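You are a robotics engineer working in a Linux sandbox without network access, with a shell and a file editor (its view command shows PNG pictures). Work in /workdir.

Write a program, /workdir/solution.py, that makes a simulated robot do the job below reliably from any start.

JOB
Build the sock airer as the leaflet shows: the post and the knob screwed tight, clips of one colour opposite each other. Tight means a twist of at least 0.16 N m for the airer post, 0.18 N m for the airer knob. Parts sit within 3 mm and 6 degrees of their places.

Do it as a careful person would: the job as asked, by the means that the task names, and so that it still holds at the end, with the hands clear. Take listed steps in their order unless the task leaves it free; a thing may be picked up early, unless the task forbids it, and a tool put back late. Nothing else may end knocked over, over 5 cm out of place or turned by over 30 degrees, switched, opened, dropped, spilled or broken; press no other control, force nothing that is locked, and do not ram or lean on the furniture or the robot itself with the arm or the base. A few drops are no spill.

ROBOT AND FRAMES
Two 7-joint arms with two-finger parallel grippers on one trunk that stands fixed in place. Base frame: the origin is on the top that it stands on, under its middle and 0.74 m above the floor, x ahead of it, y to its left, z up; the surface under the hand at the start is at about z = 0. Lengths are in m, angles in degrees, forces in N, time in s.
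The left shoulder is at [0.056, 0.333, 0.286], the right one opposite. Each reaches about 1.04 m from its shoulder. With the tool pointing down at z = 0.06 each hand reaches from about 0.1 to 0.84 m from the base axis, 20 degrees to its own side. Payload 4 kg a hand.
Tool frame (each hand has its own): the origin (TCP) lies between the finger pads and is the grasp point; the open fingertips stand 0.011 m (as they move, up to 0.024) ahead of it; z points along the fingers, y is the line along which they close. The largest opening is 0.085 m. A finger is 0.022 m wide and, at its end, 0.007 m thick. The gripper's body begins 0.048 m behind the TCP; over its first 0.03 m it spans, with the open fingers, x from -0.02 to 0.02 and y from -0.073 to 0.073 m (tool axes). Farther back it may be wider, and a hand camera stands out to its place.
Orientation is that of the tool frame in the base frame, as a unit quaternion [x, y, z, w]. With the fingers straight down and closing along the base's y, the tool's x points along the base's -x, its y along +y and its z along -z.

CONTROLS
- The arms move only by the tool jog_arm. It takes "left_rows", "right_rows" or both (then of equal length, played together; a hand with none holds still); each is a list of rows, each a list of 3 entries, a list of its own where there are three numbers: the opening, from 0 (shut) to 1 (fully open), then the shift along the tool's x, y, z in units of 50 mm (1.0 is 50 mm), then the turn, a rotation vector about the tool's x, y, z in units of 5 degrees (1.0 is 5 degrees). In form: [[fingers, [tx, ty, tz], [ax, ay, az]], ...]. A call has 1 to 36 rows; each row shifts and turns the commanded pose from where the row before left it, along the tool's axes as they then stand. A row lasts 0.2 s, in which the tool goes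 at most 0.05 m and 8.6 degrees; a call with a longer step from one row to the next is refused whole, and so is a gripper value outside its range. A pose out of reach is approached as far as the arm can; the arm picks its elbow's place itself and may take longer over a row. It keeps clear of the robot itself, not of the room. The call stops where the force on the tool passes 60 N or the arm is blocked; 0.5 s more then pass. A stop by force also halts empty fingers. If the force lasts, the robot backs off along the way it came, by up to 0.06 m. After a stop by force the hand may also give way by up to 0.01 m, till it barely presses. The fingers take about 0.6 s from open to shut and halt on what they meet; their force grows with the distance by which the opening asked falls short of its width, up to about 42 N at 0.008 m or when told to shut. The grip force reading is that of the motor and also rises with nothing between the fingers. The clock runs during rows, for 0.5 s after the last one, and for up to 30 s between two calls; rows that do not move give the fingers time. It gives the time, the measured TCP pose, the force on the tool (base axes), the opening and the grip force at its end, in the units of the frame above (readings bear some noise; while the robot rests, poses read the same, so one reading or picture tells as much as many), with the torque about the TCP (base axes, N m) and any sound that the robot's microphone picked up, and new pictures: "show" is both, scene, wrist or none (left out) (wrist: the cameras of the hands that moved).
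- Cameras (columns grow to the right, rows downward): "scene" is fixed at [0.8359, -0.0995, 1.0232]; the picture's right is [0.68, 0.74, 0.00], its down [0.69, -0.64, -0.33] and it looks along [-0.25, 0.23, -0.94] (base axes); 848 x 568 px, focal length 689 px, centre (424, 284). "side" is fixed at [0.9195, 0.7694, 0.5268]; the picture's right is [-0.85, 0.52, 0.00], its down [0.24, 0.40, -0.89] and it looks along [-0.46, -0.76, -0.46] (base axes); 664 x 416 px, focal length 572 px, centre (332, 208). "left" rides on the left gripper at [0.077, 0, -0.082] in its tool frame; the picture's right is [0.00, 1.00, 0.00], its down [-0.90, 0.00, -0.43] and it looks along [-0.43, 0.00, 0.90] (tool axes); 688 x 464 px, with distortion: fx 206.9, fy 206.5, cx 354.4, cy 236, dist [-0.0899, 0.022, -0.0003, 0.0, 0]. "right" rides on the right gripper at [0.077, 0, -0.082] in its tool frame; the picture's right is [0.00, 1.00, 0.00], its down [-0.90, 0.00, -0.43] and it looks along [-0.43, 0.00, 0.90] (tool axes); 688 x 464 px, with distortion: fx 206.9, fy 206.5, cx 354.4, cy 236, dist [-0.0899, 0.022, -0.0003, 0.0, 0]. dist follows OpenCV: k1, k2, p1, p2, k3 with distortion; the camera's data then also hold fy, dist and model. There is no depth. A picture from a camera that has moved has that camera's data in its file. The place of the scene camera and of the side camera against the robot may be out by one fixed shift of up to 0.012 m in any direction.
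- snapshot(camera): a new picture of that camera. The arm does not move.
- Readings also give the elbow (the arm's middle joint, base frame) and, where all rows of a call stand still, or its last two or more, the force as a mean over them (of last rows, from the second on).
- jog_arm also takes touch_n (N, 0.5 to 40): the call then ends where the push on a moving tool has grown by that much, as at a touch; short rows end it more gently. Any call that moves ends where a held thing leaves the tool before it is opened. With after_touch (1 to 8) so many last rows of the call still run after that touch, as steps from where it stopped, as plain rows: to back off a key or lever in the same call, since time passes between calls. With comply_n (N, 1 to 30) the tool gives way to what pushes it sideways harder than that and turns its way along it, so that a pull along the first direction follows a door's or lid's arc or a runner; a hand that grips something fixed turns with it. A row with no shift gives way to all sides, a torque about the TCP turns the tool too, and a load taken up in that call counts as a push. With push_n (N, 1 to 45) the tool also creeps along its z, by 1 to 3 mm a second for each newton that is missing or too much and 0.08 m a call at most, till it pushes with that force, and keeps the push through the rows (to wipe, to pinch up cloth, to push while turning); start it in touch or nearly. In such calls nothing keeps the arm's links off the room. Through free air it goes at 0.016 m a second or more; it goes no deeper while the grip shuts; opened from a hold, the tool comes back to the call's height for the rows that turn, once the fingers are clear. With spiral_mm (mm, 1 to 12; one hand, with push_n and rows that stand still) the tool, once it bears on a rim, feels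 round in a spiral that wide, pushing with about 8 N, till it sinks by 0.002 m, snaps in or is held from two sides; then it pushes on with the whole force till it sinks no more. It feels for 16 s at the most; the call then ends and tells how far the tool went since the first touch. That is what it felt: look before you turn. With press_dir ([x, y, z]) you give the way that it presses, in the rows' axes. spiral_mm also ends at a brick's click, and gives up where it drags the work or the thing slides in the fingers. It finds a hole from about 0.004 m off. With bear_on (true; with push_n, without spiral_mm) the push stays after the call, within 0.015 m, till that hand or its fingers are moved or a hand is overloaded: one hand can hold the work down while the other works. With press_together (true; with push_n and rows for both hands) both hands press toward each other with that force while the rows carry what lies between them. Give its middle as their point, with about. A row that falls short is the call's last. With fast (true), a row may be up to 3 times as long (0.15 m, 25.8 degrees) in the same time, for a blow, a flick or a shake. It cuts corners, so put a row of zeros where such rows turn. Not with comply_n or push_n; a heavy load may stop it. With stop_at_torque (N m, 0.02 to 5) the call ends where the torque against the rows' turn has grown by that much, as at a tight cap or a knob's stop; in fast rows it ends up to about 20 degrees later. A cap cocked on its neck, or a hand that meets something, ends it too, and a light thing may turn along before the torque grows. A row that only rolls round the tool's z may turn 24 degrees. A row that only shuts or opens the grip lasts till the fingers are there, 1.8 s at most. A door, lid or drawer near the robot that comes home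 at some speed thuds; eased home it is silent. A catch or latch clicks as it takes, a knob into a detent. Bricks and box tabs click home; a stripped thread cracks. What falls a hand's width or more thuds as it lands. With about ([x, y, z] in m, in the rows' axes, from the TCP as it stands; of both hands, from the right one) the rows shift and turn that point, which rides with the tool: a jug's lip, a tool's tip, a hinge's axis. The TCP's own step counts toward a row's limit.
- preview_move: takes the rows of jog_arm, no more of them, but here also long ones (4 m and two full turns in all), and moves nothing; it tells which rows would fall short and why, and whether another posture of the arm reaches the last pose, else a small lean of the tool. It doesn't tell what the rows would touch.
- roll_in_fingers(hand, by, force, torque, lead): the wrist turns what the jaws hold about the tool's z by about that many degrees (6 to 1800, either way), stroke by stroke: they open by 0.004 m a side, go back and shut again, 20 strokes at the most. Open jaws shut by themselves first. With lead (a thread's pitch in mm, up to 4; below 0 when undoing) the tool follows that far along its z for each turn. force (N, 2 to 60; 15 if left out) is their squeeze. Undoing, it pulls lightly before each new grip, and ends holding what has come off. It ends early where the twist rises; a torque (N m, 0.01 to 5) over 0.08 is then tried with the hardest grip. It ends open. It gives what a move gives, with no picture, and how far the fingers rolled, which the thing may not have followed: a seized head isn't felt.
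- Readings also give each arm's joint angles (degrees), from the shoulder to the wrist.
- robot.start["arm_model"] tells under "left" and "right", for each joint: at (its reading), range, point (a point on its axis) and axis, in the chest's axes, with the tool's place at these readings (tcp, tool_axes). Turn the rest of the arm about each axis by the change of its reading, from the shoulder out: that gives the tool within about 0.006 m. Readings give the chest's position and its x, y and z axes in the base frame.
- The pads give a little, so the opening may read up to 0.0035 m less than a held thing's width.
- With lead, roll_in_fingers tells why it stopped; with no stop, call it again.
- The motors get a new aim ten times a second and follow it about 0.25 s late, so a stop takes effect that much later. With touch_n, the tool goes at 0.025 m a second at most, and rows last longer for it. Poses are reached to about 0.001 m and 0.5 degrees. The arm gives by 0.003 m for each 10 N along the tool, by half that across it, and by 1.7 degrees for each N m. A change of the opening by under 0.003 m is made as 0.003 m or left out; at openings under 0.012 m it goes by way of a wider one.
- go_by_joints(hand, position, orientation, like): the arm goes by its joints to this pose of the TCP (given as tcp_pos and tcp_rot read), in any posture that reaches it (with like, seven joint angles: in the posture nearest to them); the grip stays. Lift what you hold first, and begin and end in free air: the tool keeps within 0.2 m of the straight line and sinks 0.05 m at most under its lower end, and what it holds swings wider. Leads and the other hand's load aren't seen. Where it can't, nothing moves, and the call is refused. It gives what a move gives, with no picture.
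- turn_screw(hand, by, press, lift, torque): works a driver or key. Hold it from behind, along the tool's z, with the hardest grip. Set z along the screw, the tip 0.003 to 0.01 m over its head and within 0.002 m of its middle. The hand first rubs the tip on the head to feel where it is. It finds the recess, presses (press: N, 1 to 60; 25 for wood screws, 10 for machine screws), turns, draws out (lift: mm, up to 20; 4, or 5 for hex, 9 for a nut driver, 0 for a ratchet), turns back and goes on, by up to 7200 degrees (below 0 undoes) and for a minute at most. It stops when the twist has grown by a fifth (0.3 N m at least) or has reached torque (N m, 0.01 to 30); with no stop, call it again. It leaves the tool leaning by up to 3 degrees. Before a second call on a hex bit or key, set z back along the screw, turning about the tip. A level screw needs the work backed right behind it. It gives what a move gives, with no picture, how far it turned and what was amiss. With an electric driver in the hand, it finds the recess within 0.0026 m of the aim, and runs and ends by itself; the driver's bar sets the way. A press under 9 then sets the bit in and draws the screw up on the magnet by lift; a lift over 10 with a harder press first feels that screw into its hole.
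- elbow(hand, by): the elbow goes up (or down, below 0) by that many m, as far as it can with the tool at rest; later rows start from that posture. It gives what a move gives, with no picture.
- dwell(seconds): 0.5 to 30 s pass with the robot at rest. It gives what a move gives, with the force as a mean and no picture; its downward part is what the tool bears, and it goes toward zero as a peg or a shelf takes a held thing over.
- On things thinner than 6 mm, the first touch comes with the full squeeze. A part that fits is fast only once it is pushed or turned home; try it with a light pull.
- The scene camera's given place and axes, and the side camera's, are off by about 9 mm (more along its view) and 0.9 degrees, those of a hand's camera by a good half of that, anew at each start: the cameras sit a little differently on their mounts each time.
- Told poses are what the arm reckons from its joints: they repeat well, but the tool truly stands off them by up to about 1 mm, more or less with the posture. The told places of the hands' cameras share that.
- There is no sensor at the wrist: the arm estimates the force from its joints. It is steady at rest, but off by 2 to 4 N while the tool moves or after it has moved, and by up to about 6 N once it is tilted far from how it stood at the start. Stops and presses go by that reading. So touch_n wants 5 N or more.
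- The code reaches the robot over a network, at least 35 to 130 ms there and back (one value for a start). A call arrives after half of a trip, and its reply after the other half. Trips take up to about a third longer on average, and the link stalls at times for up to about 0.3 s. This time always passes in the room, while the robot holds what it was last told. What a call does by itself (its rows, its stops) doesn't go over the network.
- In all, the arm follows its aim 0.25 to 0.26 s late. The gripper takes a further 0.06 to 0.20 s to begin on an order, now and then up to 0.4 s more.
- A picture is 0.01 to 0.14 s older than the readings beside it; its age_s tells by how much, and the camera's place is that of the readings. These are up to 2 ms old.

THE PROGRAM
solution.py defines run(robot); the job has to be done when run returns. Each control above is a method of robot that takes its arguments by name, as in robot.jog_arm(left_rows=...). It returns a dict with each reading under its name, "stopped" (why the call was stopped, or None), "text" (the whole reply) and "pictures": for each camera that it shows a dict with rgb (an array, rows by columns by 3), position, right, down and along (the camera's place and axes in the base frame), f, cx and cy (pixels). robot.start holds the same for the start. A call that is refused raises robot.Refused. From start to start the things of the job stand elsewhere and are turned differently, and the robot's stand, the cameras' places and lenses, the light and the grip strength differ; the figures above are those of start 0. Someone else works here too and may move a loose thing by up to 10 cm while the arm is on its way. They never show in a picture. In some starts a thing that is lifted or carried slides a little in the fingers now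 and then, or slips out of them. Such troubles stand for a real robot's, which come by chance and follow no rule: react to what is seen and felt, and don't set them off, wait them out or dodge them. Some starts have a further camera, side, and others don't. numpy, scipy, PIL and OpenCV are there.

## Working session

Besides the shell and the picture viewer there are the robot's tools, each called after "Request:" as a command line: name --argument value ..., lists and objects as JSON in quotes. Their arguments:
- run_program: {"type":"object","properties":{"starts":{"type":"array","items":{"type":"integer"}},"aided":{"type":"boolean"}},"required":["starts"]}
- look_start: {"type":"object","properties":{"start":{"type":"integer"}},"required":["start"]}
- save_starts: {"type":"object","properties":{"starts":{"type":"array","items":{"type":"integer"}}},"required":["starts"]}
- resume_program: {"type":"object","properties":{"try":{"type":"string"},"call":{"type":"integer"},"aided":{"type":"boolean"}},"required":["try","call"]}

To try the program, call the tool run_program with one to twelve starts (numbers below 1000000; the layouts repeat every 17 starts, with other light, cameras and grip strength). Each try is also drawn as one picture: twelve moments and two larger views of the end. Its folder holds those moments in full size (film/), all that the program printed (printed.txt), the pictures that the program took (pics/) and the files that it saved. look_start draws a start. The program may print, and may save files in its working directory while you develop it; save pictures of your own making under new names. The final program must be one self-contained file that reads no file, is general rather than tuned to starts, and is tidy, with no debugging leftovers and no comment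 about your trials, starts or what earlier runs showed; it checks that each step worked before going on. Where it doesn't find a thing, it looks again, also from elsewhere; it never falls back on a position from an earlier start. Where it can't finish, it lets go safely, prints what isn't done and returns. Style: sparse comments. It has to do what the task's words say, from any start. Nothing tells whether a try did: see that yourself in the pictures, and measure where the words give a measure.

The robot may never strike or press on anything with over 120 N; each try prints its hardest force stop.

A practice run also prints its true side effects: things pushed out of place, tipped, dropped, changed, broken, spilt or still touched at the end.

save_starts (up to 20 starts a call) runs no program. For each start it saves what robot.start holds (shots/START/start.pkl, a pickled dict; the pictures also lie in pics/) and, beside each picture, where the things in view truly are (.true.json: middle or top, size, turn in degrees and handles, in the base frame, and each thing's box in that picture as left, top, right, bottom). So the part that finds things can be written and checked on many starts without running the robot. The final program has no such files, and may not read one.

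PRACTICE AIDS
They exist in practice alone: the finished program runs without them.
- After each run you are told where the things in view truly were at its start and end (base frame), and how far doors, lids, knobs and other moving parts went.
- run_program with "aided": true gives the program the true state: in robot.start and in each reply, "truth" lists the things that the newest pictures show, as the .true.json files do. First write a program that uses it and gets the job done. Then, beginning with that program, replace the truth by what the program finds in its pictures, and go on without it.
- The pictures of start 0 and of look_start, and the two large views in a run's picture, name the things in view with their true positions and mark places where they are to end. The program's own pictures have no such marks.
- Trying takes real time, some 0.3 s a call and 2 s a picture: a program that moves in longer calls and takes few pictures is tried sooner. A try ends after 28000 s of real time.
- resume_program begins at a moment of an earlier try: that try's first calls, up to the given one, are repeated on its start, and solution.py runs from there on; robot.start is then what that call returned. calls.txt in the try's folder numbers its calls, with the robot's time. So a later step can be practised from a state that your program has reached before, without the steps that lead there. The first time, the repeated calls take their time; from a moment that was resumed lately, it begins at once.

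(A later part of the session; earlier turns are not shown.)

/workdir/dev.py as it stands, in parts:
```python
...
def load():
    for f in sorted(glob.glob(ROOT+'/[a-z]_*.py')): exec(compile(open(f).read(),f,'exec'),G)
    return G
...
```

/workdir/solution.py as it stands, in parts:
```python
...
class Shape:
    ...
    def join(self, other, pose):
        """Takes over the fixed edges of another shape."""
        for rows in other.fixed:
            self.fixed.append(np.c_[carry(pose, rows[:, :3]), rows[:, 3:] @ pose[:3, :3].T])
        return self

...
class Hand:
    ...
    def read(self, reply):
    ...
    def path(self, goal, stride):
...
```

Request:
run_program --starts '[501,512,513,514,515,516,517,518,519,520,521,522]'

```text
start 501: the program ran to its end; ended at 1237 s after 660 calls; force stops 0; side effects: none; picture: runs/057_start501/film.png
truly, at the start (base frame, m): airer foot middle [0.477, -0.005, 0.021], turned -97.0 degrees; airer hub middle [0.466, -0.261, 0.014], turned 94.0 degrees; airer arm middle [0.589, 0.219, 0.07], turned 80.0 degrees; orange sock clip middle [0.607, 0.319, 0.047], turned 80.0 degrees; airer arm middle [0.534, 0.229, 0.07], turned 80.0 degrees; blue sock clip middle [0.497, 0.338, 0.047], turned 80.0 degrees; airer arm middle [0.479, 0.239, 0.07], turned 80.0 degrees; orange sock clip middle [0.552, 0.329, 0.047], turned 80.0 degrees; airer arm middle [0.424, 0.248, 0.07], turned 80.0 degrees; blue sock clip middle [0.442, 0.348, 0.047], turned 80.0 degrees; lock disc middle [0.557, -0.243, 0.009], turned 116.0 degrees; airer post middle [0.504, -0.353, 0.019], turned 61.0 degrees; airer knob middle [0.609, -0.305, 0.019], turned 38.0 degrees; airer arm tray middle [0.514, 0.274, 0.037],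 turned 80.0 degrees; sock airer leaflet middle [0.214, -0.05, 0.133], turned 99.0 degrees; airer post tray middle [0.529, -0.306, 0.009], turned 94.0 degrees
truly, at the end (base frame, m): airer foot middle [0.479, -0.006, 0.021], turned -99.0 degrees; airer hub middle [0.479, -0.005, 0.128], turned 86.0 degrees; airer arm middle [0.485, 0.059, 0.134], turned 85.0 degrees; orange sock clip middle [0.488, 0.098, 0.121], turned 86.0 degrees; airer arm middle [0.415, -0.001, 0.134], turned 176.0 degrees; blue sock clip middle [0.582, -0.015, 0.121], turned -2.0 degrees; airer arm middle [0.474, -0.07, 0.134], turned -94.0 degrees; orange sock clip middle [0.472, -0.108, 0.121], turned 85.0 degrees; airer arm middle [0.543, -0.011, 0.134], turned -6.0 degrees; blue sock clip middle [0.376, 0.001, 0.121], turned -4.0 degrees; lock disc middle [0.479, -0.005, 0.153], turned 136.0 degrees; airer post middle [0.479, -0.006, 0.1], turned -73.0 degrees; airer knob middle [0.479, -0.006, 0.177], turned -82.0 degrees; airer arm tray middle [0.514, 0.274, 0.037], turned 80.0 degrees; airer post tray middle [0.529, -0.306, 0.009], turned 94.0 degrees; blue pyjama top middle [0.496, 0.779, 0.035], its own corners (two of the hem, then the upper outer ends) [[0.472, 0.839, 0.001], [0.519, 0.788, 0.001], [0.485, 0.673, 0.001], [0.457, 0.754, 0.001]], the middle of its top edge [0.474, 0.763, 0.077], 17% lying open
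The airer is built.

start 512: the program ran to its end; ended at 1132 s after 599 calls; force stops 0; side effects: none; picture: runs/057_start512/film.png
truly, at the start (base frame, m): airer foot middle [0.461, -0.013, 0.021], turned -174.0 degrees; airer hub middle [0.414, -0.225, 0.014], turned 90.0 degrees; airer arm middle [0.562, 0.24, 0.07], turned 91.0 degrees; orange sock clip middle [0.561, 0.341, 0.047], turned 91.0 degrees; airer arm middle [0.506, 0.239, 0.07], turned 91.0 degrees; blue sock clip middle [0.449, 0.34, 0.047], turned 91.0 degrees; airer arm middle [0.45, 0.239, 0.07], turned 91.0 degrees; orange sock clip middle [0.505, 0.341, 0.047], turned 91.0 degrees; airer arm middle [0.394, 0.238, 0.07], turned 91.0 degrees; blue sock clip middle [0.393, 0.34, 0.047], turned 91.0 degrees; lock disc middle [0.534, -0.225, 0.009], turned 90.0 degrees; airer post middle [0.485, -0.285, 0.019], turned 109.0 degrees; airer knob middle [0.534, -0.325, 0.023], turned 90.0 degrees; airer arm tray middle [0.477, 0.28, 0.037], turned 91.0 degrees; airer post tray middle [0.474, -0.275, 0.009], turned 90.0 degrees; sock airer leaflet middle [0.2, 0.005, 0.133], turned 82.0 degrees
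truly, at the end (base frame, m): airer foot middle [0.461, -0.014, 0.021], turned -175.0 degrees; airer hub middle [0.461, -0.013, 0.128], turned 93.0 degrees; airer arm middle [0.458, 0.052, 0.134], turned 93.0 degrees; orange sock clip middle [0.456, 0.09, 0.121], turned 93.0 degrees; airer arm middle [0.396, -0.016, 0.134], turned -178.0 degrees; blue sock clip middle [0.564, -0.007, 0.121], turned 1.0 degrees; airer arm middle [0.464, -0.078, 0.134], turned -87.0 degrees; orange sock clip middle [0.467, -0.116, 0.121], turned 94.0 degrees; airer arm middle [0.526, -0.01, 0.134], turned 3.0 degrees; blue sock clip middle [0.357, -0.017, 0.121], turned 2.0 degrees; lock disc middle [0.461, -0.014, 0.153], turned 111.0 degrees; airer post middle [0.461, -0.014, 0.1], turned -71.0 degrees; airer knob middle [0.461, -0.014, 0.177], turned 102.0 degrees; airer arm tray middle [0.478, 0.28, 0.037], turned 91.0 degrees; airer post tray middle [0.474, -0.275, 0.009], turned 90.0 degrees; blue pyjama top middle [0.446, 0.779, 0.035], its own corners (two of the hem, then the upper outer ends) [[0.422, 0.839, 0.001], [0.469, 0.788, 0.001], [0.435, 0.673, 0.001], [0.407, 0.754, 0.001]], the middle of its top edge [0.425, 0.763, 0.077], 17% lying open
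The airer is built.

start 513: the program ran to its end; ended at 1167 s after 632 calls; force stops 0; side effects: none; picture: runs/057_start513/film.png
truly, at the start (base frame, m): airer foot middle [0.469, -0.014, 0.021], turned -152.0 degrees; airer hub middle [0.467, -0.287, 0.014], turned 117.0 degrees; airer arm middle [0.608, 0.184, 0.07], turned 90.0 degrees; orange sock clip middle [0.608, 0.285, 0.047], turned 90.0 degrees; airer arm middle [0.552, 0.184, 0.07], turned 90.0 degrees; blue sock clip middle [0.496, 0.285, 0.047], turned 90.0 degrees; airer arm middle [0.496, 0.184, 0.07], turned 90.0 degrees; orange sock clip middle [0.552, 0.285, 0.047], turned 90.0 degrees; airer arm middle [0.44, 0.184, 0.07], turned 90.0 degrees; blue sock clip middle [0.44, 0.285, 0.047], turned 90.0 degrees; lock disc middle [0.597, -0.267, 0.009], turned 175.0 degrees; airer post middle [0.48, -0.404, 0.019], turned 156.0 degrees; airer knob middle [0.595, -0.35, 0.019], turned -124.0 degrees; airer arm tray middle [0.524, 0.225, 0.037], turned 90.0 degrees; sock airer leaflet middle [0.216, 0.008, 0.133], turned 83.0 degrees; airer post tray middle [0.526, -0.326, 0.009], turned 83.0 degrees
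truly, at the end (base frame, m): airer foot middle [0.469, -0.014, 0.021], turned -153.0 degrees; airer hub middle [0.469, -0.014, 0.128], turned -178.0 degrees; airer arm middle [0.467, 0.05, 0.134], turned 92.0 degrees; orange sock clip middle [0.466, 0.09, 0.121], turned 92.0 degrees; airer arm middle [0.405, -0.016, 0.134], turned -178.0 degrees; blue sock clip middle [0.573, -0.013, 0.121], turned -180.0 degrees; airer arm middle [0.471, -0.079, 0.134], turned -89.0 degrees; orange sock clip middle [0.472, -0.117, 0.121], turned 92.0 degrees; airer arm middle [0.533, -0.013, 0.134], turned 1.0 degrees; blue sock clip middle [0.366, -0.017, 0.121], turned 6.0 degrees; lock disc middle [0.469, -0.014, 0.153], turned -159.0 degrees; airer post middle [0.469, -0.014, 0.1], turned -64.0 degrees; airer knob middle [0.469, -0.014, 0.177], turned -110.0 degrees; airer post tray middle [0.527, -0.33, 0.009], turned 82.0 degrees; blue pyjama top middle [0.496, 0.729, 0.035], its own corners (two of the hem, then the upper outer ends) [[0.472, 0.789, 0.001], [0.519, 0.738, 0.001], [0.485, 0.623, 0.001], [0.457, 0.704, 0.001]], the middle of its top edge [0.475, 0.713, 0.077], 17% lying open; airer arm tray middle [0.525, 0.225, 0.037], turned 90.0 degrees
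The airer is built.

start 514: the program ran to its end; ended at 1152 s after 596 calls; force stops 0; side effects: none; picture: runs/057_start514/film.png
truly, at the start (base frame, m): airer foot middle [0.528, 0.013, 0.021], turned 95.0 degrees; airer hub middle [0.489, -0.175, 0.014], turned -7.0 degrees; airer arm middle [0.613, 0.271, 0.07], turned 92.0 degrees; orange sock clip middle [0.609, 0.373, 0.047], turned 92.0 degrees; airer arm middle [0.557, 0.269, 0.07], turned 92.0 degrees; blue sock clip middle [0.498, 0.369, 0.047], turned 92.0 degrees; airer arm middle [0.501, 0.267, 0.07], turned 92.0 degrees; orange sock clip middle [0.554, 0.371, 0.047], turned 92.0 degrees; airer arm middle [0.445, 0.265, 0.07], turned 92.0 degrees; blue sock clip middle [0.442, 0.367, 0.047], turned 92.0 degrees; lock disc middle [0.596, -0.185, 0.009], turned 94.0 degrees; airer post middle [0.541, -0.32, 0.019], turned 7.0 degrees; airer knob middle [0.602, -0.285, 0.023], turned 94.0 degrees; airer arm tray middle [0.528, 0.31, 0.037], turned 92.0 degrees; sock airer leaflet middle [0.219, -0.047, 0.133], turned 99.0 degrees; airer post tray middle [0.539, -0.238, 0.009], turned 94.0 degrees
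truly, at the end (base frame, m): airer foot middle [0.528, 0.013, 0.021], turned 95.0 degrees; airer hub middle [0.528, 0.013, 0.128], turned 12.0 degrees; airer arm middle [0.515, 0.077, 0.134], turned 102.0 degrees; orange sock clip middle [0.508, 0.115, 0.121], turned 101.0 degrees; airer arm middle [0.465, 0.0, 0.134], turned -168.0 degrees; blue sock clip middle [0.629, 0.035, 0.121], turned 11.0 degrees; airer arm middle [0.541, -0.05, 0.134], turned -78.0 degrees; orange sock clip middle [0.549, -0.088, 0.121], turned 104.0 degrees; airer arm middle [0.591, 0.027, 0.134], turned 12.0 degrees; blue sock clip middle [0.427, -0.008, 0.121], turned 12.0 degrees; lock disc middle [0.528, 0.013, 0.153], turned 125.0 degrees; airer post middle [0.528, 0.013, 0.1], turned -60.0 degrees; airer knob middle [0.528, 0.013, 0.177], turned 88.0 degrees; airer arm tray middle [0.528, 0.31, 0.037], turned 92.0 degrees; airer post tray middle [0.539, -0.238, 0.009], turned 94.0 degrees; thread tape reel middle [0.138, -0.507, 0.023], turned 90.0 degrees
The airer is built.

start 515: the program ran to its end; ended at 1234 s after 681 calls; force stops 0; side effects: none; picture: runs/057_start515/film.png
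truly, at the start (base frame, m): airer foot middle [0.516, 0.008, 0.021], turned 156.0 degrees; airer hub middle [0.478, -0.19, 0.014], turned -162.0 degrees; airer arm middle [0.608, 0.284, 0.07], turned 90.0 degrees; orange sock clip middle [0.608, 0.385, 0.047], turned 90.0 degrees; airer arm middle [0.552, 0.284, 0.07], turned 90.0 degrees; blue sock clip middle [0.496, 0.385, 0.047], turned 90.0 degrees; airer arm middle [0.496, 0.284, 0.07], turned 90.0 degrees; orange sock clip middle [0.552, 0.385, 0.047], turned 90.0 degrees; airer arm middle [0.44, 0.284, 0.07], turned 90.0 degrees; blue sock clip middle [0.44, 0.385, 0.047], turned 90.0 degrees; lock disc middle [0.601, -0.202, 0.009], turned 103.0 degrees; airer post middle [0.491, -0.322, 0.019], turned 18.0 degrees; airer knob middle [0.602, -0.272, 0.023], turned 94.0 degrees; airer arm tray middle [0.524, 0.325, 0.037], turned 90.0 degrees; airer post tray middle [0.538, -0.227, 0.009], turned 94.0 degrees; sock airer leaflet middle [0.201, 0.05, 0.133], turned 92.0 degrees
truly, at the end (base frame, m): airer foot middle [0.516, 0.007, 0.021], turned 154.0 degrees; airer hub middle [0.516, 0.008, 0.128], turned -176.0 degrees; airer arm middle [0.513, 0.072, 0.134], turned 93.0 degrees; orange sock clip middle [0.51, 0.111, 0.121], turned 93.0 degrees; airer arm middle [0.452, 0.003, 0.134], turned -176.0 degrees; blue sock clip middle [0.619, 0.014, 0.121], turned 4.0 degrees; airer arm middle [0.521, -0.057, 0.134], turned -86.0 degrees; orange sock clip middle [0.523, -0.095, 0.121], turned 94.0 degrees; airer arm middle [0.581, 0.012, 0.134], turned 4.0 degrees; blue sock clip middle [0.413, 0.0, 0.121], turned 4.0 degrees; lock disc middle [0.516, 0.007, 0.153], turned 97.0 degrees; airer post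 middle [0.516, 0.007, 0.1], turned -60.0 degrees; airer knob middle [0.516, 0.007, 0.177], turned 100.0 degrees; airer arm tray middle [0.524, 0.325, 0.037], turned 90.0 degrees; airer post tray middle [0.538, -0.227, 0.009], turned 94.0 degrees; thread tape reel middle [0.138, -0.507, 0.023], turned 90.0 degrees
The airer is built.

start 516: the program ran to its end; ended at 1158 s after 616 calls; force stops 0; side effects: none; picture: runs/057_start516/film.png
truly, at the start (base frame, m): airer foot middle [0.508, 0.057, 0.021], turned 172.0 degrees; airer hub middle [0.508, -0.162, 0.014], turned -18.0 degrees; airer arm middle [0.604, 0.272, 0.07], turned 87.0 degrees; orange sock clip middle [0.61, 0.374, 0.047], turned 87.0 degrees; airer arm middle [0.548, 0.276, 0.07], turned 87.0 degrees; blue sock clip middle [0.498, 0.38, 0.047], turned 87.0 degrees; airer arm middle [0.492, 0.279, 0.07], turned 87.0 degrees; orange sock clip middle [0.554, 0.377, 0.047], turned 87.0 degrees; airer arm middle [0.436, 0.282, 0.07], turned 87.0 degrees; blue sock clip middle [0.442, 0.383, 0.047], turned 87.0 degrees; lock disc middle [0.603, -0.178, 0.009], turned -31.0 degrees; airer post middle [0.497, -0.245, 0.019], turned -15.0 degrees; airer knob middle [0.584, -0.275, 0.023], turned 90.0 degrees; sock airer leaflet middle [0.246, -0.022, 0.133], turned 84.0 degrees; airer post tray middle [0.524, -0.225, 0.009], turned 90.0 degrees; airer arm tray middle [0.522, 0.318, 0.037], turned 87.0 degrees
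truly, at the end (base frame, m): airer foot middle [0.508, 0.057, 0.021], turned 171.0 degrees; airer hub middle [0.508, 0.057, 0.128], turned 10.0 degrees; airer arm middle [0.497, 0.121, 0.134], turned 100.0 degrees; orange sock clip middle [0.526, -0.044, 0.121], turned 106.0 degrees; airer arm middle [0.444, 0.046, 0.134], turned -170.0 degrees; blue sock clip middle [0.609, 0.075, 0.121], turned 9.0 degrees; airer arm middle [0.519, -0.006, 0.134], turned -80.0 degrees; orange sock clip middle [0.491, 0.159, 0.121], turned 101.0 degrees; airer arm middle [0.572, 0.068, 0.134], turned 10.0 degrees; blue sock clip middle [0.406, 0.04, 0.121], turned 10.0 degrees; lock disc middle [0.508, 0.057, 0.153], turned 5.0 degrees; airer post middle [0.508, 0.057, 0.1], turned -105.0 degrees; airer knob middle [0.507, 0.057, 0.177], turned 98.0 degrees; airer arm tray middle [0.522, 0.319, 0.037], turned 87.0 degrees; airer post tray middle [0.524, -0.225, 0.009], turned 90.0 degrees; thread tape reel middle [0.138, -0.507, 0.023], turned 90.0 degrees
The airer is built.

start 517: the program ran to its end; ended at 1110 s after 605 calls; force stops 0; side effects: none; picture: runs/057_start517/film.png
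truly, at the start (base frame, m): airer foot middle [0.488, 0.015, 0.021], turned 64.0 degrees; airer hub middle [0.481, -0.253, 0.014], turned 66.0 degrees; airer arm middle [0.593, 0.223, 0.07], turned 80.0 degrees; orange sock clip middle [0.61, 0.323, 0.047], turned 80.0 degrees; airer arm middle [0.538, 0.232, 0.07], turned 80.0 degrees; blue sock clip middle [0.5, 0.342, 0.047], turned 80.0 degrees; airer arm middle [0.483, 0.242, 0.07], turned 80.0 degrees; orange sock clip middle [0.555, 0.332, 0.047], turned 80.0 degrees; airer arm middle [0.428, 0.251, 0.07], turned 80.0 degrees; blue sock clip middle [0.445, 0.351, 0.047], turned 80.0 degrees; lock disc middle [0.597, -0.243, 0.009], turned 96.0 degrees; airer post middle [0.449, -0.325, 0.076], turned 90.0 degrees; airer knob middle [0.577, -0.301, 0.019], turned 101.0 degrees; airer arm tray middle [0.518, 0.278, 0.037], turned 80.0 degrees; sock airer leaflet middle [0.205, -0.011, 0.133], turned 78.0 degrees; airer post tray middle [0.524, -0.275, 0.009], turned 90.0 degrees
truly, at the end (base frame, m): airer foot middle [0.488, 0.014, 0.021], turned 63.0 degrees; airer hub middle [0.488, 0.014, 0.128], turned 96.0 degrees; airer arm middle [0.481, 0.079, 0.134], turned 96.0 degrees; orange sock clip middle [0.498, -0.088, 0.121], turned 96.0 degrees; airer arm middle [0.423, 0.008, 0.134], turned -174.0 degrees; blue sock clip middle [0.59, 0.026, 0.121], turned 5.0 degrees; airer arm middle [0.494, -0.05, 0.134], turned -84.0 degrees; orange sock clip middle [0.476, 0.117, 0.121], turned 96.0 degrees; airer arm middle [0.552, 0.021, 0.134], turned 6.0 degrees; blue sock clip middle [0.384, 0.004, 0.121], turned 6.0 degrees; lock disc middle [0.488, 0.014, 0.153], turned 127.0 degrees; airer post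 middle [0.488, 0.014, 0.1], turned 135.0 degrees; airer knob middle [0.488, 0.014, 0.177], turned -129.0 degrees; airer arm tray middle [0.518, 0.278, 0.037], turned 80.0 degrees; airer post tray middle [0.524, -0.275, 0.009], turned 90.0 degrees; blue pyjama top middle [0.496, 0.779, 0.035], its own corners (two of the hem, then the upper outer ends) [[0.472, 0.839, 0.001], [0.519, 0.788, 0.001], [0.485, 0.673, 0.001], [0.457, 0.754, 0.001]], the middle of its top edge [0.475, 0.763, 0.077], 17% lying open
The airer is built.

start 518: the program ran to its end; ended at 1102 s after 607 calls; force stops 0; side effects: none; picture: runs/057_start518/film.png
truly, at the start (base frame, m): airer foot middle [0.477, -0.005, 0.021], turned -97.0 degrees; airer hub middle [0.466, -0.261, 0.014], turned 94.0 degrees; airer arm middle [0.59, 0.219, 0.07], turned 80.0 degrees; orange sock clip middle [0.607, 0.319, 0.047], turned 80.0 degrees; airer arm middle [0.534, 0.229, 0.07], turned 80.0 degrees; blue sock clip middle [0.497, 0.338, 0.047], turned 80.0 degrees; airer arm middle [0.479, 0.239, 0.07], turned 80.0 degrees; orange sock clip middle [0.552, 0.329, 0.047], turned 80.0 degrees; airer arm middle [0.424, 0.248, 0.07], turned 80.0 degrees; blue sock clip middle [0.442, 0.348, 0.047], turned 80.0 degrees; lock disc middle [0.557, -0.243, 0.009], turned 116.0 degrees; airer post middle [0.504, -0.354, 0.019], turned 61.0 degrees; airer knob middle [0.609, -0.305, 0.019], turned 38.0 degrees; sock airer leaflet middle [0.214, -0.05, 0.133], turned 99.0 degrees; airer arm tray middle [0.514, 0.274, 0.037], turned 80.0 degrees; airer post tray middle [0.529, -0.306, 0.009], turned 94.0 degrees
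truly, at the end (base frame, m): airer foot middle [0.476, -0.005, 0.021], turned -99.0 degrees; airer hub middle [0.476, -0.005, 0.128], turned 94.0 degrees; airer arm middle [0.472, 0.06, 0.134], turned 94.0 degrees; orange sock clip middle [0.47, 0.098, 0.121], turned 94.0 degrees; airer arm middle [0.412, -0.01, 0.134], turned -176.0 degrees; blue sock clip middle [0.579, 0.002, 0.121], turned 2.0 degrees; airer arm middle [0.481, -0.069, 0.134], turned -86.0 degrees; orange sock clip middle [0.484, -0.107, 0.121], turned 94.0 degrees; airer arm middle [0.541, 0.0, 0.134], turned 4.0 degrees; blue sock clip middle [0.372, -0.012, 0.121], turned 5.0 degrees; lock disc middle [0.476, -0.005, 0.153], turned 146.0 degrees; airer post middle [0.476, -0.005, 0.1], turned -72.0 degrees; airer knob middle [0.476, -0.005, 0.177], turned -101.0 degrees; airer arm tray middle [0.514, 0.274, 0.037], turned 80.0 degrees; airer post tray middle [0.529, -0.306, 0.009], turned 94.0 degrees; blue pyjama top middle [0.496, 0.779, 0.035], its own corners (two of the hem, then the upper outer ends) [[0.472, 0.839, 0.001], [0.519, 0.788, 0.001], [0.485, 0.673, 0.001], [0.457, 0.754, 0.001]], the middle of its top edge [0.475, 0.763, 0.077], 17% lying open
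The airer is built.

start 519: the program ran to its end; ended at 1102 s after 611 calls; force stops 0; side effects: none; picture: runs/057_start519/film.png
truly, at the start (base frame, m): airer foot middle [0.497, -0.007, 0.021], turned -103.0 degrees; airer hub middle [0.491, -0.275, 0.014], turned -162.0 degrees; airer arm middle [0.614, 0.187, 0.07], turned 87.0 degrees; orange sock clip middle [0.619, 0.288, 0.047], turned 87.0 degrees; airer arm middle [0.558, 0.19, 0.07], turned 87.0 degrees; blue sock clip middle [0.507, 0.294, 0.047], turned 87.0 degrees; airer arm middle [0.502, 0.193, 0.07], turned 87.0 degrees; orange sock clip middle [0.563, 0.291, 0.047], turned 87.0 degrees; airer arm middle [0.446, 0.196, 0.07], turned 87.0 degrees; blue sock clip middle [0.452, 0.297, 0.047], turned 87.0 degrees; lock disc middle [0.599, -0.288, 0.009], turned -103.0 degrees; airer post middle [0.501, -0.341, 0.019], turned -18.0 degrees; airer knob middle [0.584, -0.375, 0.023], turned 90.0 degrees; sock airer leaflet middle [0.266, -0.136, 0.133], turned 90.0 degrees; airer arm tray middle [0.532, 0.233, 0.037], turned 87.0 degrees; airer post tray middle [0.524, -0.325, 0.009], turned 90.0 degrees
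truly, at the end (base frame, m): airer foot middle [0.497, -0.008, 0.021], turned -103.0 degrees; airer hub middle [0.497, -0.007, 0.128], turned -173.0 degrees; airer arm middle [0.49, 0.057, 0.134], turned 97.0 degrees; orange sock clip middle [0.485, 0.095, 0.121], turned 96.0 degrees; airer arm middle [0.433, -0.014, 0.134], turned -173.0 degrees; blue sock clip middle [0.6, 0.004, 0.121], turned 6.0 degrees; airer arm middle [0.505, -0.072, 0.134], turned -83.0 degrees; orange sock clip middle [0.509, -0.11, 0.121], turned 97.0 degrees; airer arm middle [0.561, 0.0, 0.134], turned 7.0 degrees; blue sock clip middle [0.394, -0.019, 0.121], turned 7.0 degrees; lock disc middle [0.497, -0.007, 0.153], turned -64.0 degrees; airer post middle [0.497, -0.008, 0.1], turned 20.0 degrees; airer knob middle [0.497, -0.007, 0.177], turned 97.0 degrees; airer post tray middle [0.524, -0.326, 0.009], turned 90.0 degrees; blue pyjama top middle [0.496, 0.729, 0.035], its own corners (two of the hem, then the upper outer ends) [[0.472, 0.789, 0.001], [0.519, 0.738, 0.001], [0.485, 0.623, 0.001], [0.457, 0.704, 0.001]], the middle of its top edge [0.474, 0.713, 0.077], 17% lying open; airer arm tray middle [0.532, 0.233, 0.037], turned 87.0 degrees
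The airer is built.

start 520: the program ran to its end; ended at 1101 s after 599 calls; force stops 0; side effects: none; picture: runs/057_start520/film.png
truly, at the start (base frame, m): airer foot middle [0.508, 0.032, 0.021], turned -63.0 degrees; airer hub middle [0.476, -0.198, 0.014], turned -166.0 degrees; airer arm middle [0.619, 0.283, 0.07], turned 96.0 degrees; orange sock clip middle [0.608, 0.384, 0.047], turned 96.0 degrees; airer arm middle [0.563, 0.278, 0.07], turned 96.0 degrees; blue sock clip middle [0.497, 0.372, 0.047], turned 96.0 degrees; airer arm middle [0.507, 0.272, 0.07], turned 96.0 degrees; orange sock clip middle [0.552, 0.378, 0.047], turned 96.0 degrees; airer arm middle [0.452, 0.266, 0.07], turned 96.0 degrees; blue sock clip middle [0.441, 0.366, 0.047], turned 96.0 degrees; lock disc middle [0.598, -0.179, 0.009], turned 93.0 degrees; airer post middle [0.494, -0.264, 0.019], turned 93.0 degrees; airer knob middle [0.604, -0.279, 0.023], turned 93.0 degrees; sock airer leaflet middle [0.238, -0.064, 0.133], turned 91.0 degrees; airer arm tray middle [0.531, 0.316, 0.037], turned 96.0 degrees; airer post tray middle [0.541, -0.232, 0.009], turned 93.0 degrees
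truly, at the end (base frame, m): airer foot middle [0.508, 0.032, 0.021], turned -63.0 degrees; airer hub middle [0.508, 0.031, 0.128], turned -168.0 degrees; airer arm middle [0.494, 0.095, 0.134], turned 102.0 degrees; orange sock clip middle [0.486, 0.132, 0.121], turned 102.0 degrees; airer arm middle [0.445, 0.018, 0.134], turned -168.0 degrees; blue sock clip middle [0.608, 0.054, 0.121], turned 11.0 degrees; airer arm middle [0.521, -0.032, 0.134], turned -78.0 degrees; orange sock clip middle [0.529, -0.069, 0.121], turned 103.0 degrees; airer arm middle [0.571, 0.045, 0.134], turned 12.0 degrees; blue sock clip middle [0.406, 0.01, 0.121], turned 12.0 degrees; lock disc middle [0.508, 0.031, 0.153], turned 124.0 degrees; airer post middle [0.508, 0.032, 0.1], turned -36.0 degrees; airer knob middle [0.508, 0.032, 0.177], turned 110.0 degrees; airer arm tray middle [0.531, 0.316, 0.037], turned 96.0 degrees; airer post tray middle [0.541, -0.232, 0.009], turned 93.0 degrees; thread tape reel middle [0.138, -0.507, 0.023], turned 90.0 degrees
The airer is built.

start 521: the program ran to its end; ended at 1163 s after 639 calls; force stops 0; side effects: none; picture: runs/057_start521/film.png
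truly, at the start (base frame, m): airer foot middle [0.507, -0.031, 0.021], turned -9.0 degrees; airer hub middle [0.493, -0.303, 0.014], turned -3.0 degrees; airer arm middle [0.608, 0.184, 0.07], turned 90.0 degrees; orange sock clip middle [0.608, 0.285, 0.047], turned 90.0 degrees; airer arm middle [0.552, 0.184, 0.07], turned 90.0 degrees; blue sock clip middle [0.496, 0.285, 0.047], turned 90.0 degrees; airer arm middle [0.496, 0.184, 0.07], turned 90.0 degrees; orange sock clip middle [0.552, 0.285, 0.047], turned 90.0 degrees; airer arm middle [0.44, 0.184, 0.07], turned 90.0 degrees; blue sock clip middle [0.44, 0.285, 0.047], turned 90.0 degrees; lock disc middle [0.592, -0.281, 0.009], turned 93.0 degrees; airer post middle [0.447, -0.367, 0.019], turned 64.0 degrees; airer knob middle [0.598, -0.38, 0.023], turned 93.0 degrees; airer arm tray middle [0.524, 0.225, 0.037], turned 90.0 degrees; sock airer leaflet middle [0.217, -0.048, 0.133], turned 86.0 degrees; airer post tray middle [0.535, -0.334, 0.009], turned 93.0 degrees
truly, at the end (base frame, m): airer foot middle [0.507, -0.03, 0.021], turned -19.0 degrees; airer hub middle [0.507, -0.031, 0.128], turned 7.0 degrees; airer arm middle [0.499, 0.033, 0.134], turned 97.0 degrees; orange sock clip middle [0.495, 0.072, 0.121], turned 96.0 degrees; airer arm middle [0.443, -0.039, 0.134], turned -173.0 degrees; blue sock clip middle [0.609, -0.019, 0.121], turned 7.0 degrees; airer arm middle [0.516, -0.095, 0.134], turned -82.0 degrees; orange sock clip middle [0.522, -0.133, 0.121], turned 100.0 degrees; airer arm middle [0.571, -0.023, 0.134], turned 7.0 degrees; blue sock clip middle [0.405, -0.043, 0.121], turned 7.0 degrees; lock disc middle [0.507, -0.03, 0.153], turned 129.0 degrees; airer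 post middle [0.507, -0.03, 0.1], turned -69.0 degrees; airer knob middle [0.507, -0.03, 0.177], turned 99.0 degrees; airer post tray middle [0.535, -0.334, 0.009], turned 93.0 degrees; blue pyjama top middle [0.496, 0.729, 0.035], its own corners (two of the hem, then the upper outer ends) [[0.472, 0.789, 0.001], [0.519, 0.738, 0.001], [0.485, 0.623, 0.001], [0.457, 0.704, 0.001]], the middle of its top edge [0.474, 0.713, 0.077], 17% lying open; airer arm tray middle [0.524, 0.225, 0.037], turned 90.0 degrees
The airer is built.

start 522: the program ran to its end; ended at 1207 s after 651 calls; force stops 0; side effects: none; picture: runs/057_start522/film.png
truly, at the start (base frame, m): airer foot middle [0.482, 0.066, 0.021], turned -65.0 degrees; airer hub middle [0.481, -0.137, 0.014], turned 91.0 degrees; airer arm middle [0.606, 0.31, 0.07], turned 90.0 degrees; orange sock clip middle [0.606, 0.411, 0.047], turned 90.0 degrees; airer arm middle [0.55, 0.31, 0.07], turned 90.0 degrees; blue sock clip middle [0.494, 0.411, 0.047], turned 90.0 degrees; airer arm middle [0.494, 0.31, 0.07], turned 90.0 degrees; orange sock clip middle [0.55, 0.411, 0.047], turned 90.0 degrees; airer arm middle [0.438, 0.31, 0.07], turned 90.0 degrees; blue sock clip middle [0.438, 0.411, 0.047], turned 90.0 degrees; lock disc middle [0.575, -0.134, 0.009], turned 56.0 degrees; airer post middle [0.512, -0.243, 0.019], turned 11.0 degrees; airer knob middle [0.6, -0.211, 0.019], turned 34.0 degrees; sock airer leaflet middle [0.222, -0.007, 0.133], turned 73.0 degrees; airer arm tray middle [0.522, 0.351, 0.037], turned 90.0 degrees; airer post tray middle [0.542, -0.186, 0.009], turned 91.0 degrees
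truly, at the end (base frame, m): airer foot middle [0.482, 0.067, 0.021], turned -68.0 degrees; airer hub middle [0.483, 0.067, 0.128], turned 101.0 degrees; airer arm middle [0.47, 0.131, 0.134], turned 100.0 degrees; orange sock clip middle [0.501, -0.034, 0.121], turned 101.0 degrees; airer arm middle [0.419, 0.055, 0.134], turned -169.0 degrees; blue sock clip middle [0.583, 0.086, 0.121], turned 10.0 degrees; airer arm middle [0.495, 0.003, 0.134], turned -79.0 degrees; orange sock clip middle [0.464, 0.168, 0.121], turned 101.0 degrees; airer arm middle [0.546, 0.079, 0.134], turned 11.0 degrees; blue sock clip middle [0.381, 0.048, 0.121], turned 13.0 degrees; lock disc middle [0.482, 0.067, 0.153], turned 79.0 degrees; airer post middle [0.482, 0.067, 0.1], turned 151.0 degrees; airer knob middle [0.482, 0.067, 0.177], turned -138.0 degrees; airer arm tray middle [0.522, 0.351, 0.037], turned 90.0 degrees; thread tape reel middle [0.138, -0.457, 0.023], turned 90.0 degrees; thread tape reel middle [0.14, -0.46, 0.008], turned 90.0 degrees
The airer is built.
```

```bash
cd /workdir; cmp solution.py runs/057_start512/solution.py && echo same; python3 - <<'E'
import json,glob,os,re
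for d in sorted(glob.glob('runs/057_start*')):
    fs=sorted(glob.glob(d+'/pics/*_left.json')+glob.glob(d+'/pics/*_right.json'))
    seq=[]
    for f in fs:
        n,side=os.path.basename(f)[:-5].split('_')
        if int(n)==0: continue
        seq.append((int(n),side[0],[round(1000*x) for x in json.load(open(f))['position']]))
    runs=[]
    for n,s,p in seq:
        if runs and runs[-1][0]==s: runs[-1][1]+=1; runs[-1][3]=n
        else: runs.append([s,1,n,n])
    calls=open(d+'/calls.txt').read()
    print(d[-3:],len(seq),' '.join(f'{s}{k}({a}-{b})' for s,k,a,b in runs),'rolls',calls.count('roll_in'),'joints',calls.count('go_by'))
E
```

```text
same
501 124 r29(7-176) l35(182-356) r27(363-534) l33(540-709) rolls 4 joints 0
512 116 r29(7-174) l36(181-358) r19(365-474) l32(480-647) rolls 4 joints 0
513 121 r29(7-174) l36(181-358) r22(365-502) l34(508-680) rolls 4 joints 0
514 114 r29(7-176) l34(182-353) r19(361-471) l32(477-644) rolls 4 joints 0
515 126 r30(7-178) l35(184-358) r23(364-503) l1(509-509) r5(522-556) l32(562-729) rolls 4 joints 0
516 118 r33(7-198) l34(204-375) r19(381-492) l32(499-666) rolls 4 joints 0
517 116 r27(9-163) l35(176-351) r21(357-476) l33(482-652) rolls 4 joints 4
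518 118 r30(7-177) l35(183-357) r21(363-481) l32(488-655) rolls 4 joints 0
519 118 r32(7-187) l35(193-368) r19(374-484) l32(490-658) rolls 4 joints 0
520 115 r29(7-176) l34(183-354) r19(361-470) l33(477-647) rolls 4 joints 0
521 121 r29(7-174) l35(179-354) r24(361-512) l33(519-688) rolls 4 joints 0
522 124 r36(7-221) l35(228-400) r21(407-527) l32(534-700) rolls 4 joints 0
```

View /workdir/runs/057_start501/film.png

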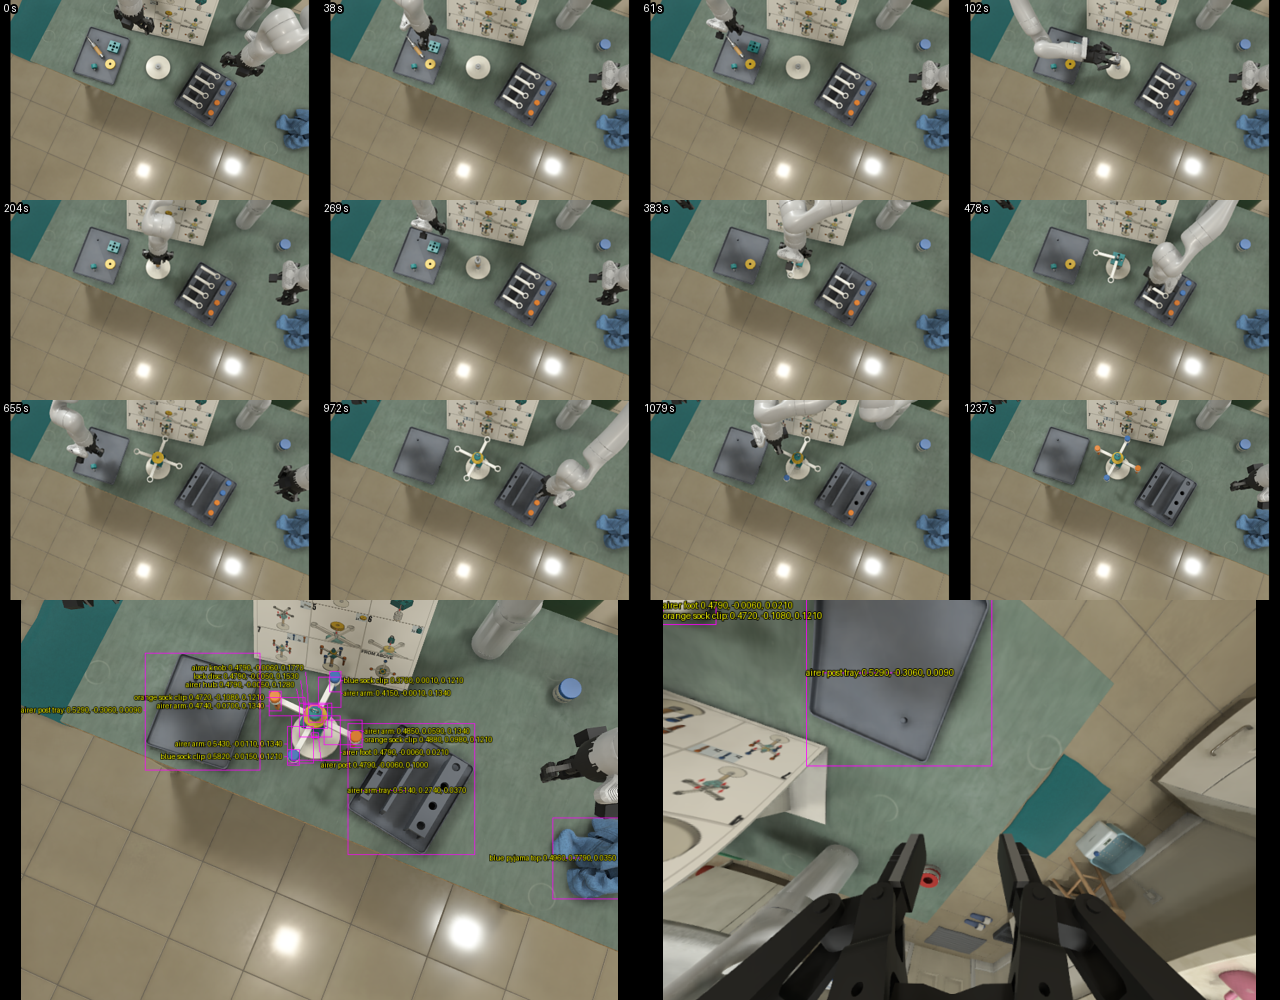

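```bash
cd /workdir; cmp solution.py solution_057.py && echo same; wc -l solution.py; ls runs | tail -20; for s in 501 512 513 514 515 516 517 518 519 520 521 522; do echo "== $s"; cat runs/057_start$s/printed.txt; ls runs/057_start$s/pics/*.png | wc -l; wc -l < runs/057_start$s/calls.txt; done; cat mont.py
```

```text
same
1444 solution.py
056_start103
056_start105
056_start109
056_start110
056_start114
056_start116
056_start118
056_start127
057_start501
057_start512
057_start513
057_start514
057_start515
057_start516
057_start517
057_start518
057_start519
057_start520
057_start521
057_start522
== 501
The airer is built.
128
660
== 512
The airer is built.
120
599
== 513
The airer is built.
125
632
== 514
The airer is built.
118
596
== 515
The airer is built.
130
681
== 516
The airer is built.
122
616
== 517
The airer is built.
120
605
== 518
The airer is built.
122
607
== 519
The airer is built.
122
611
== 520
The airer is built.
119
599
== 521
The airer is built.
125
639
== 522
The airer is built.
128
651
import sys, cv2, numpy as np
def mont(files, out, cols=2, scale=1.0):
    ims=[cv2.imread(f) if isinstance(f,str) else f for f in files]
    h=max(i.shape[0] for i in ims); w=max(i.shape[1] for i in ims)
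    rows=(len(ims)+cols-1)//cols
    M=np.zeros((rows*h,cols*w,3),np.uint8)
    for k,i in enumerate(ims):
        M[(k//cols)*h:(k//cols)*h+i.shape[0],(k%cols)*w:(k%cols)*w+i.shape[1]]=i
    if scale!=1: M=cv2.resize(M,None,fx=scale,fy=scale,interpolation=cv2.INTER_AREA if scale<1 else cv2.INTER_CUBIC)
    cv2.imwrite(out,M)
if __name__=='__main__':
    mont(sys.argv[4:],sys.argv[1],int(sys.argv[2]),float(sys.argv[3]))
```

```bash
cd /workdir; ls runs/057_start501; head -30 runs/057_start501/calls.txt | cut -c1-220; grep -n "^def \|^class \|    def " solution.py
```

```text
calls.txt
film
film.png
pics
printed.txt
solution.py
1 1.0 s jog_arm
2 4.5 s jog_arm
3 8.9 s jog_arm
4 10.1 s jog_arm
5 11.4 s dwell
6 11.5 s snapshot
7 14.1 s jog_arm
8 15.3 s dwell
9 15.4 s snapshot
10 19.4 s jog_arm
11 20.4 s jog_arm
12 21.7 s dwell
13 21.8 s snapshot
14 23.0 s jog_arm
15 24.4 s jog_arm
16 25.7 s dwell
17 25.8 s snapshot
18 29.2 s jog_arm
19 30.4 s dwell
20 30.6 s snapshot
21 33.0 s jog_arm
22 34.2 s dwell
23 34.3 s snapshot
24 37.6 s jog_arm
25 38.7 s jog_arm
26 39.9 s dwell
27 40.0 s snapshot
28 41.8 s jog_arm
29 43.0 s dwell
30 43.1 s snapshot
14:class Trouble(Exception):
20:def frame(at, axes=np.eye(3)):
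26:def shift(x=0.0, y=0.0, z=0.0):
30:def twist(six):
34:def untwist(pose):
38:def yaw(angle):
42:def pitch(angle):
46:def place(xy, z, heading=0.0):
50:def carry(pose, points):
54:def bearing(vector):
58:def wrap(angle, period=360):
62:def tilt(pose):
66:def pointing(at, heading, lean=0.0):
73:class Shape:
76:    def __init__(self):
79:    def line(self, start, end, step=2.0):
86:    def loop(self, corners):
91:    def square(self, x, y, z, half):
95:    def circle(radius, z, x=0.0):
100:    def ring(self, radius, z, x=0.0):
104:    def join(self, other, pose):
110:    def lathe(self, *profile, x=0.0):
115:    def box(self, low, high):
119:    def crown(self, radius):
123:    def outline(self, eye):
144:    def edges(self, eye):
149:    def contains(self, points, skin=0.25):
160:def finger_reach(gap):
165:def gripper_shape(gap):
192:def camera_pose(picture):
197:class View:
200:    def __init__(self, picture, hand):
224:    def allow_for(self, errors):
229:    def pixels(self, points):
239:    def sample(self, image, pixels):
243:    def plan(self, z):
249:    def coloured(rgb, colour):
254:    def share(self, colour, points):
258:    def blobs(self, colour, z, least, most):
267:    def overlooks(self, xy, z):
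270:    def visible(self, points, things):
282:    def edges(self, shape, pose, among):
289:    def normals(self, points, along):
293:    def trace(self, points, normal, reach):
312:def oblong(outline):
318:def search(shape, pose, views, span, about, among=()):
349:def fit(shape, pose, views, sigma, span=np.zeros(6), about=None, among=(), errors=None):
362:    def unpack(state):
370:    def misses(state):
429:def cross_of(arm_seats):
448:def heading_of(tool):
452:def raised(pose, height):
456:def ahead(tool, distance, aside=0):
461:def viewpoint(point, distance, heading, lead=0.12):
466:class Hand:
469:    def __init__(self, robot, side):
479:    def read(self, reply):
480:        def get(name):
488:    def call(self, control, **arguments):
494:    def rest(self):
497:    def play(self, poses, **options):
514:    def outward(self, point):
517:    def wrist_roll(self, tool):
521:    def overreach(self, tool):
525:    def within_reach(self, tool):
528:    def path(self, goal, stride):
542:    def is_at(self, goal, slack):
546:    def glide(self, goal, stride, slack):
551:    def move(self, goal, stride=38):
559:    def rise(self, height, stride=38):
563:    def travel(self, goal, height=CLEAR):
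576:    def above(self, tool):
580:    def pose_at(self, joints):
587:    def go_home(self):
597:    def feel(self, goal, stride, push=6):
601:    def set_gap(self, gap):
605:    def withdraw(self):
609:    def let_go(self, slack):
614:    def get_clear(self):
626:    def put_back(self):
632:    def snap(self):
640:    def easy_heading(self, point, headings=ANY_HEADING):
642:        def effort(heading):
648:    def look(self, point, distance, heading=None, lead=0.12):
652:    def park(self):
664:def best(found, least):
669:def lying(pose):
673:def trays(view):
677:def floor_at(view, xy):
681:def spot_upright(view, shape, colour, level, areas, z=None, among=(), turn=0):
692:def spot_foot(view):
696:def spot_hub(view):
700:def spot_disc(view):
704:def refit_flat(view, shape, pose, turn=0):
715:def refit_post(view, pose, span=5):
722:def refit_askew(views, heading):
733:def spot_post(view):
743:def spot_knob(view, among):
761:def refit_knob(view, pose):
767:def loop_heading(view, axis):
775:def spot_arms(view, among):
786:def spot_clips(view, colour, among):
799:def obstacles(view, own):
811:def room(tool, gap, points):
828:def pinch(point, heading, width, lean=0.0):
833:def centred(held):
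839:def skews_of(arm_seats):
843:class Job:
846:    def __init__(self, robot):
856:    def base(self):
859:    def standing(self, *left_out, base=None):
864:    def crowding(self, tool):
870:    def make_way(self, hand):
873:    def find(self, hand, name, spot, near, z=0):
885:    def close_look(self, hand, point, distance, headings=ANY_HEADING):
894:    def locate(self, views, stages=4):
913:    def look_at_airer(self, hand, heading=None):
919:    def refit(self, view, shape, seat):
925:    def sits(self, hand, shape, seat, colour):
941:    def calibrate(self, hand, hub, lowest):
960:    def prepare_right(self):
967:    def prepare_left(self):
974:    def grasp(self, hand, tool, width, slack, height=CLEAR, part=None):
990:    def hold(self, hand, tool, width, slack):
994:    def nudge(self, hand, tool, gap, points):
1005:    def take(self, hand, shape, pose, grips, height, points=None):
1007:        def tightness(grip):
1022:    def take_round(self, hand, shape, pose, depth, width, points):
1029:    def take_post(self, hand):
1049:    def take_hub(self, hand):
1058:    def take_arm(self, hand):
1065:    def take_disc(self, hand):
1071:    def take_knob(self, hand):
1087:    def lay_knob_in_tray(self, hand, pose, tips, points):
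1097:    def take_clip(self, hand, colour, lean, turn):
1111:    def confirmed(found, least=0.5):
1118:    def view_load(self, hand):
1134:    def follow(self, views, leaning):
1145:    def set_in(self, hand, seat, entry, headings, press, slack):
1147:        def tool_at(height):
1152:        def shortfall():
1192:    def mount(self, hand, take, shape, seat, entry, headings=None, colour=None, press=5, slack=3):
1206:    def run_down(self, hand, tool):
1216:    def wrench(self, hand, angle, press, **stop):
1228:    def tighten(self, hand, presses, limit):
1233:    def settle(self, hand, shape, z):
1242:    def set_post(self):
1247:    def run_post_down(self):
1252:    def tighten_post(self):
1259:    def set_hub(self):
1265:    def set_arm(self, number):
1268:    def set_disc(self):
1273:    def set_knob(self):
1278:    def run_knob_down(self):
1283:    def loop_grip(self, turn):
1289:    def tighten_knob(self):
1295:    def loosen_knob(self):
1305:    def mark_cross(self):
1309:    def arm_skews(self, hand):
1323:    def turn_knob(self, angle):
1331:    def pinch_eyes(self):
1341:    def align_arms(self):
1350:    def clamp_anew(self):
1359:    def check_arms(self):
1366:    def find_eyes(self):
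1370:    def clip_seat(self, number):
1373:    def set_clip(self, number):
1382:    def finish(self):
1390:    def steps(self):
1408:    def get_clear(self):
1412:    def persist(self, step):
1425:    def give_up(self):
1434:def run(robot):
```

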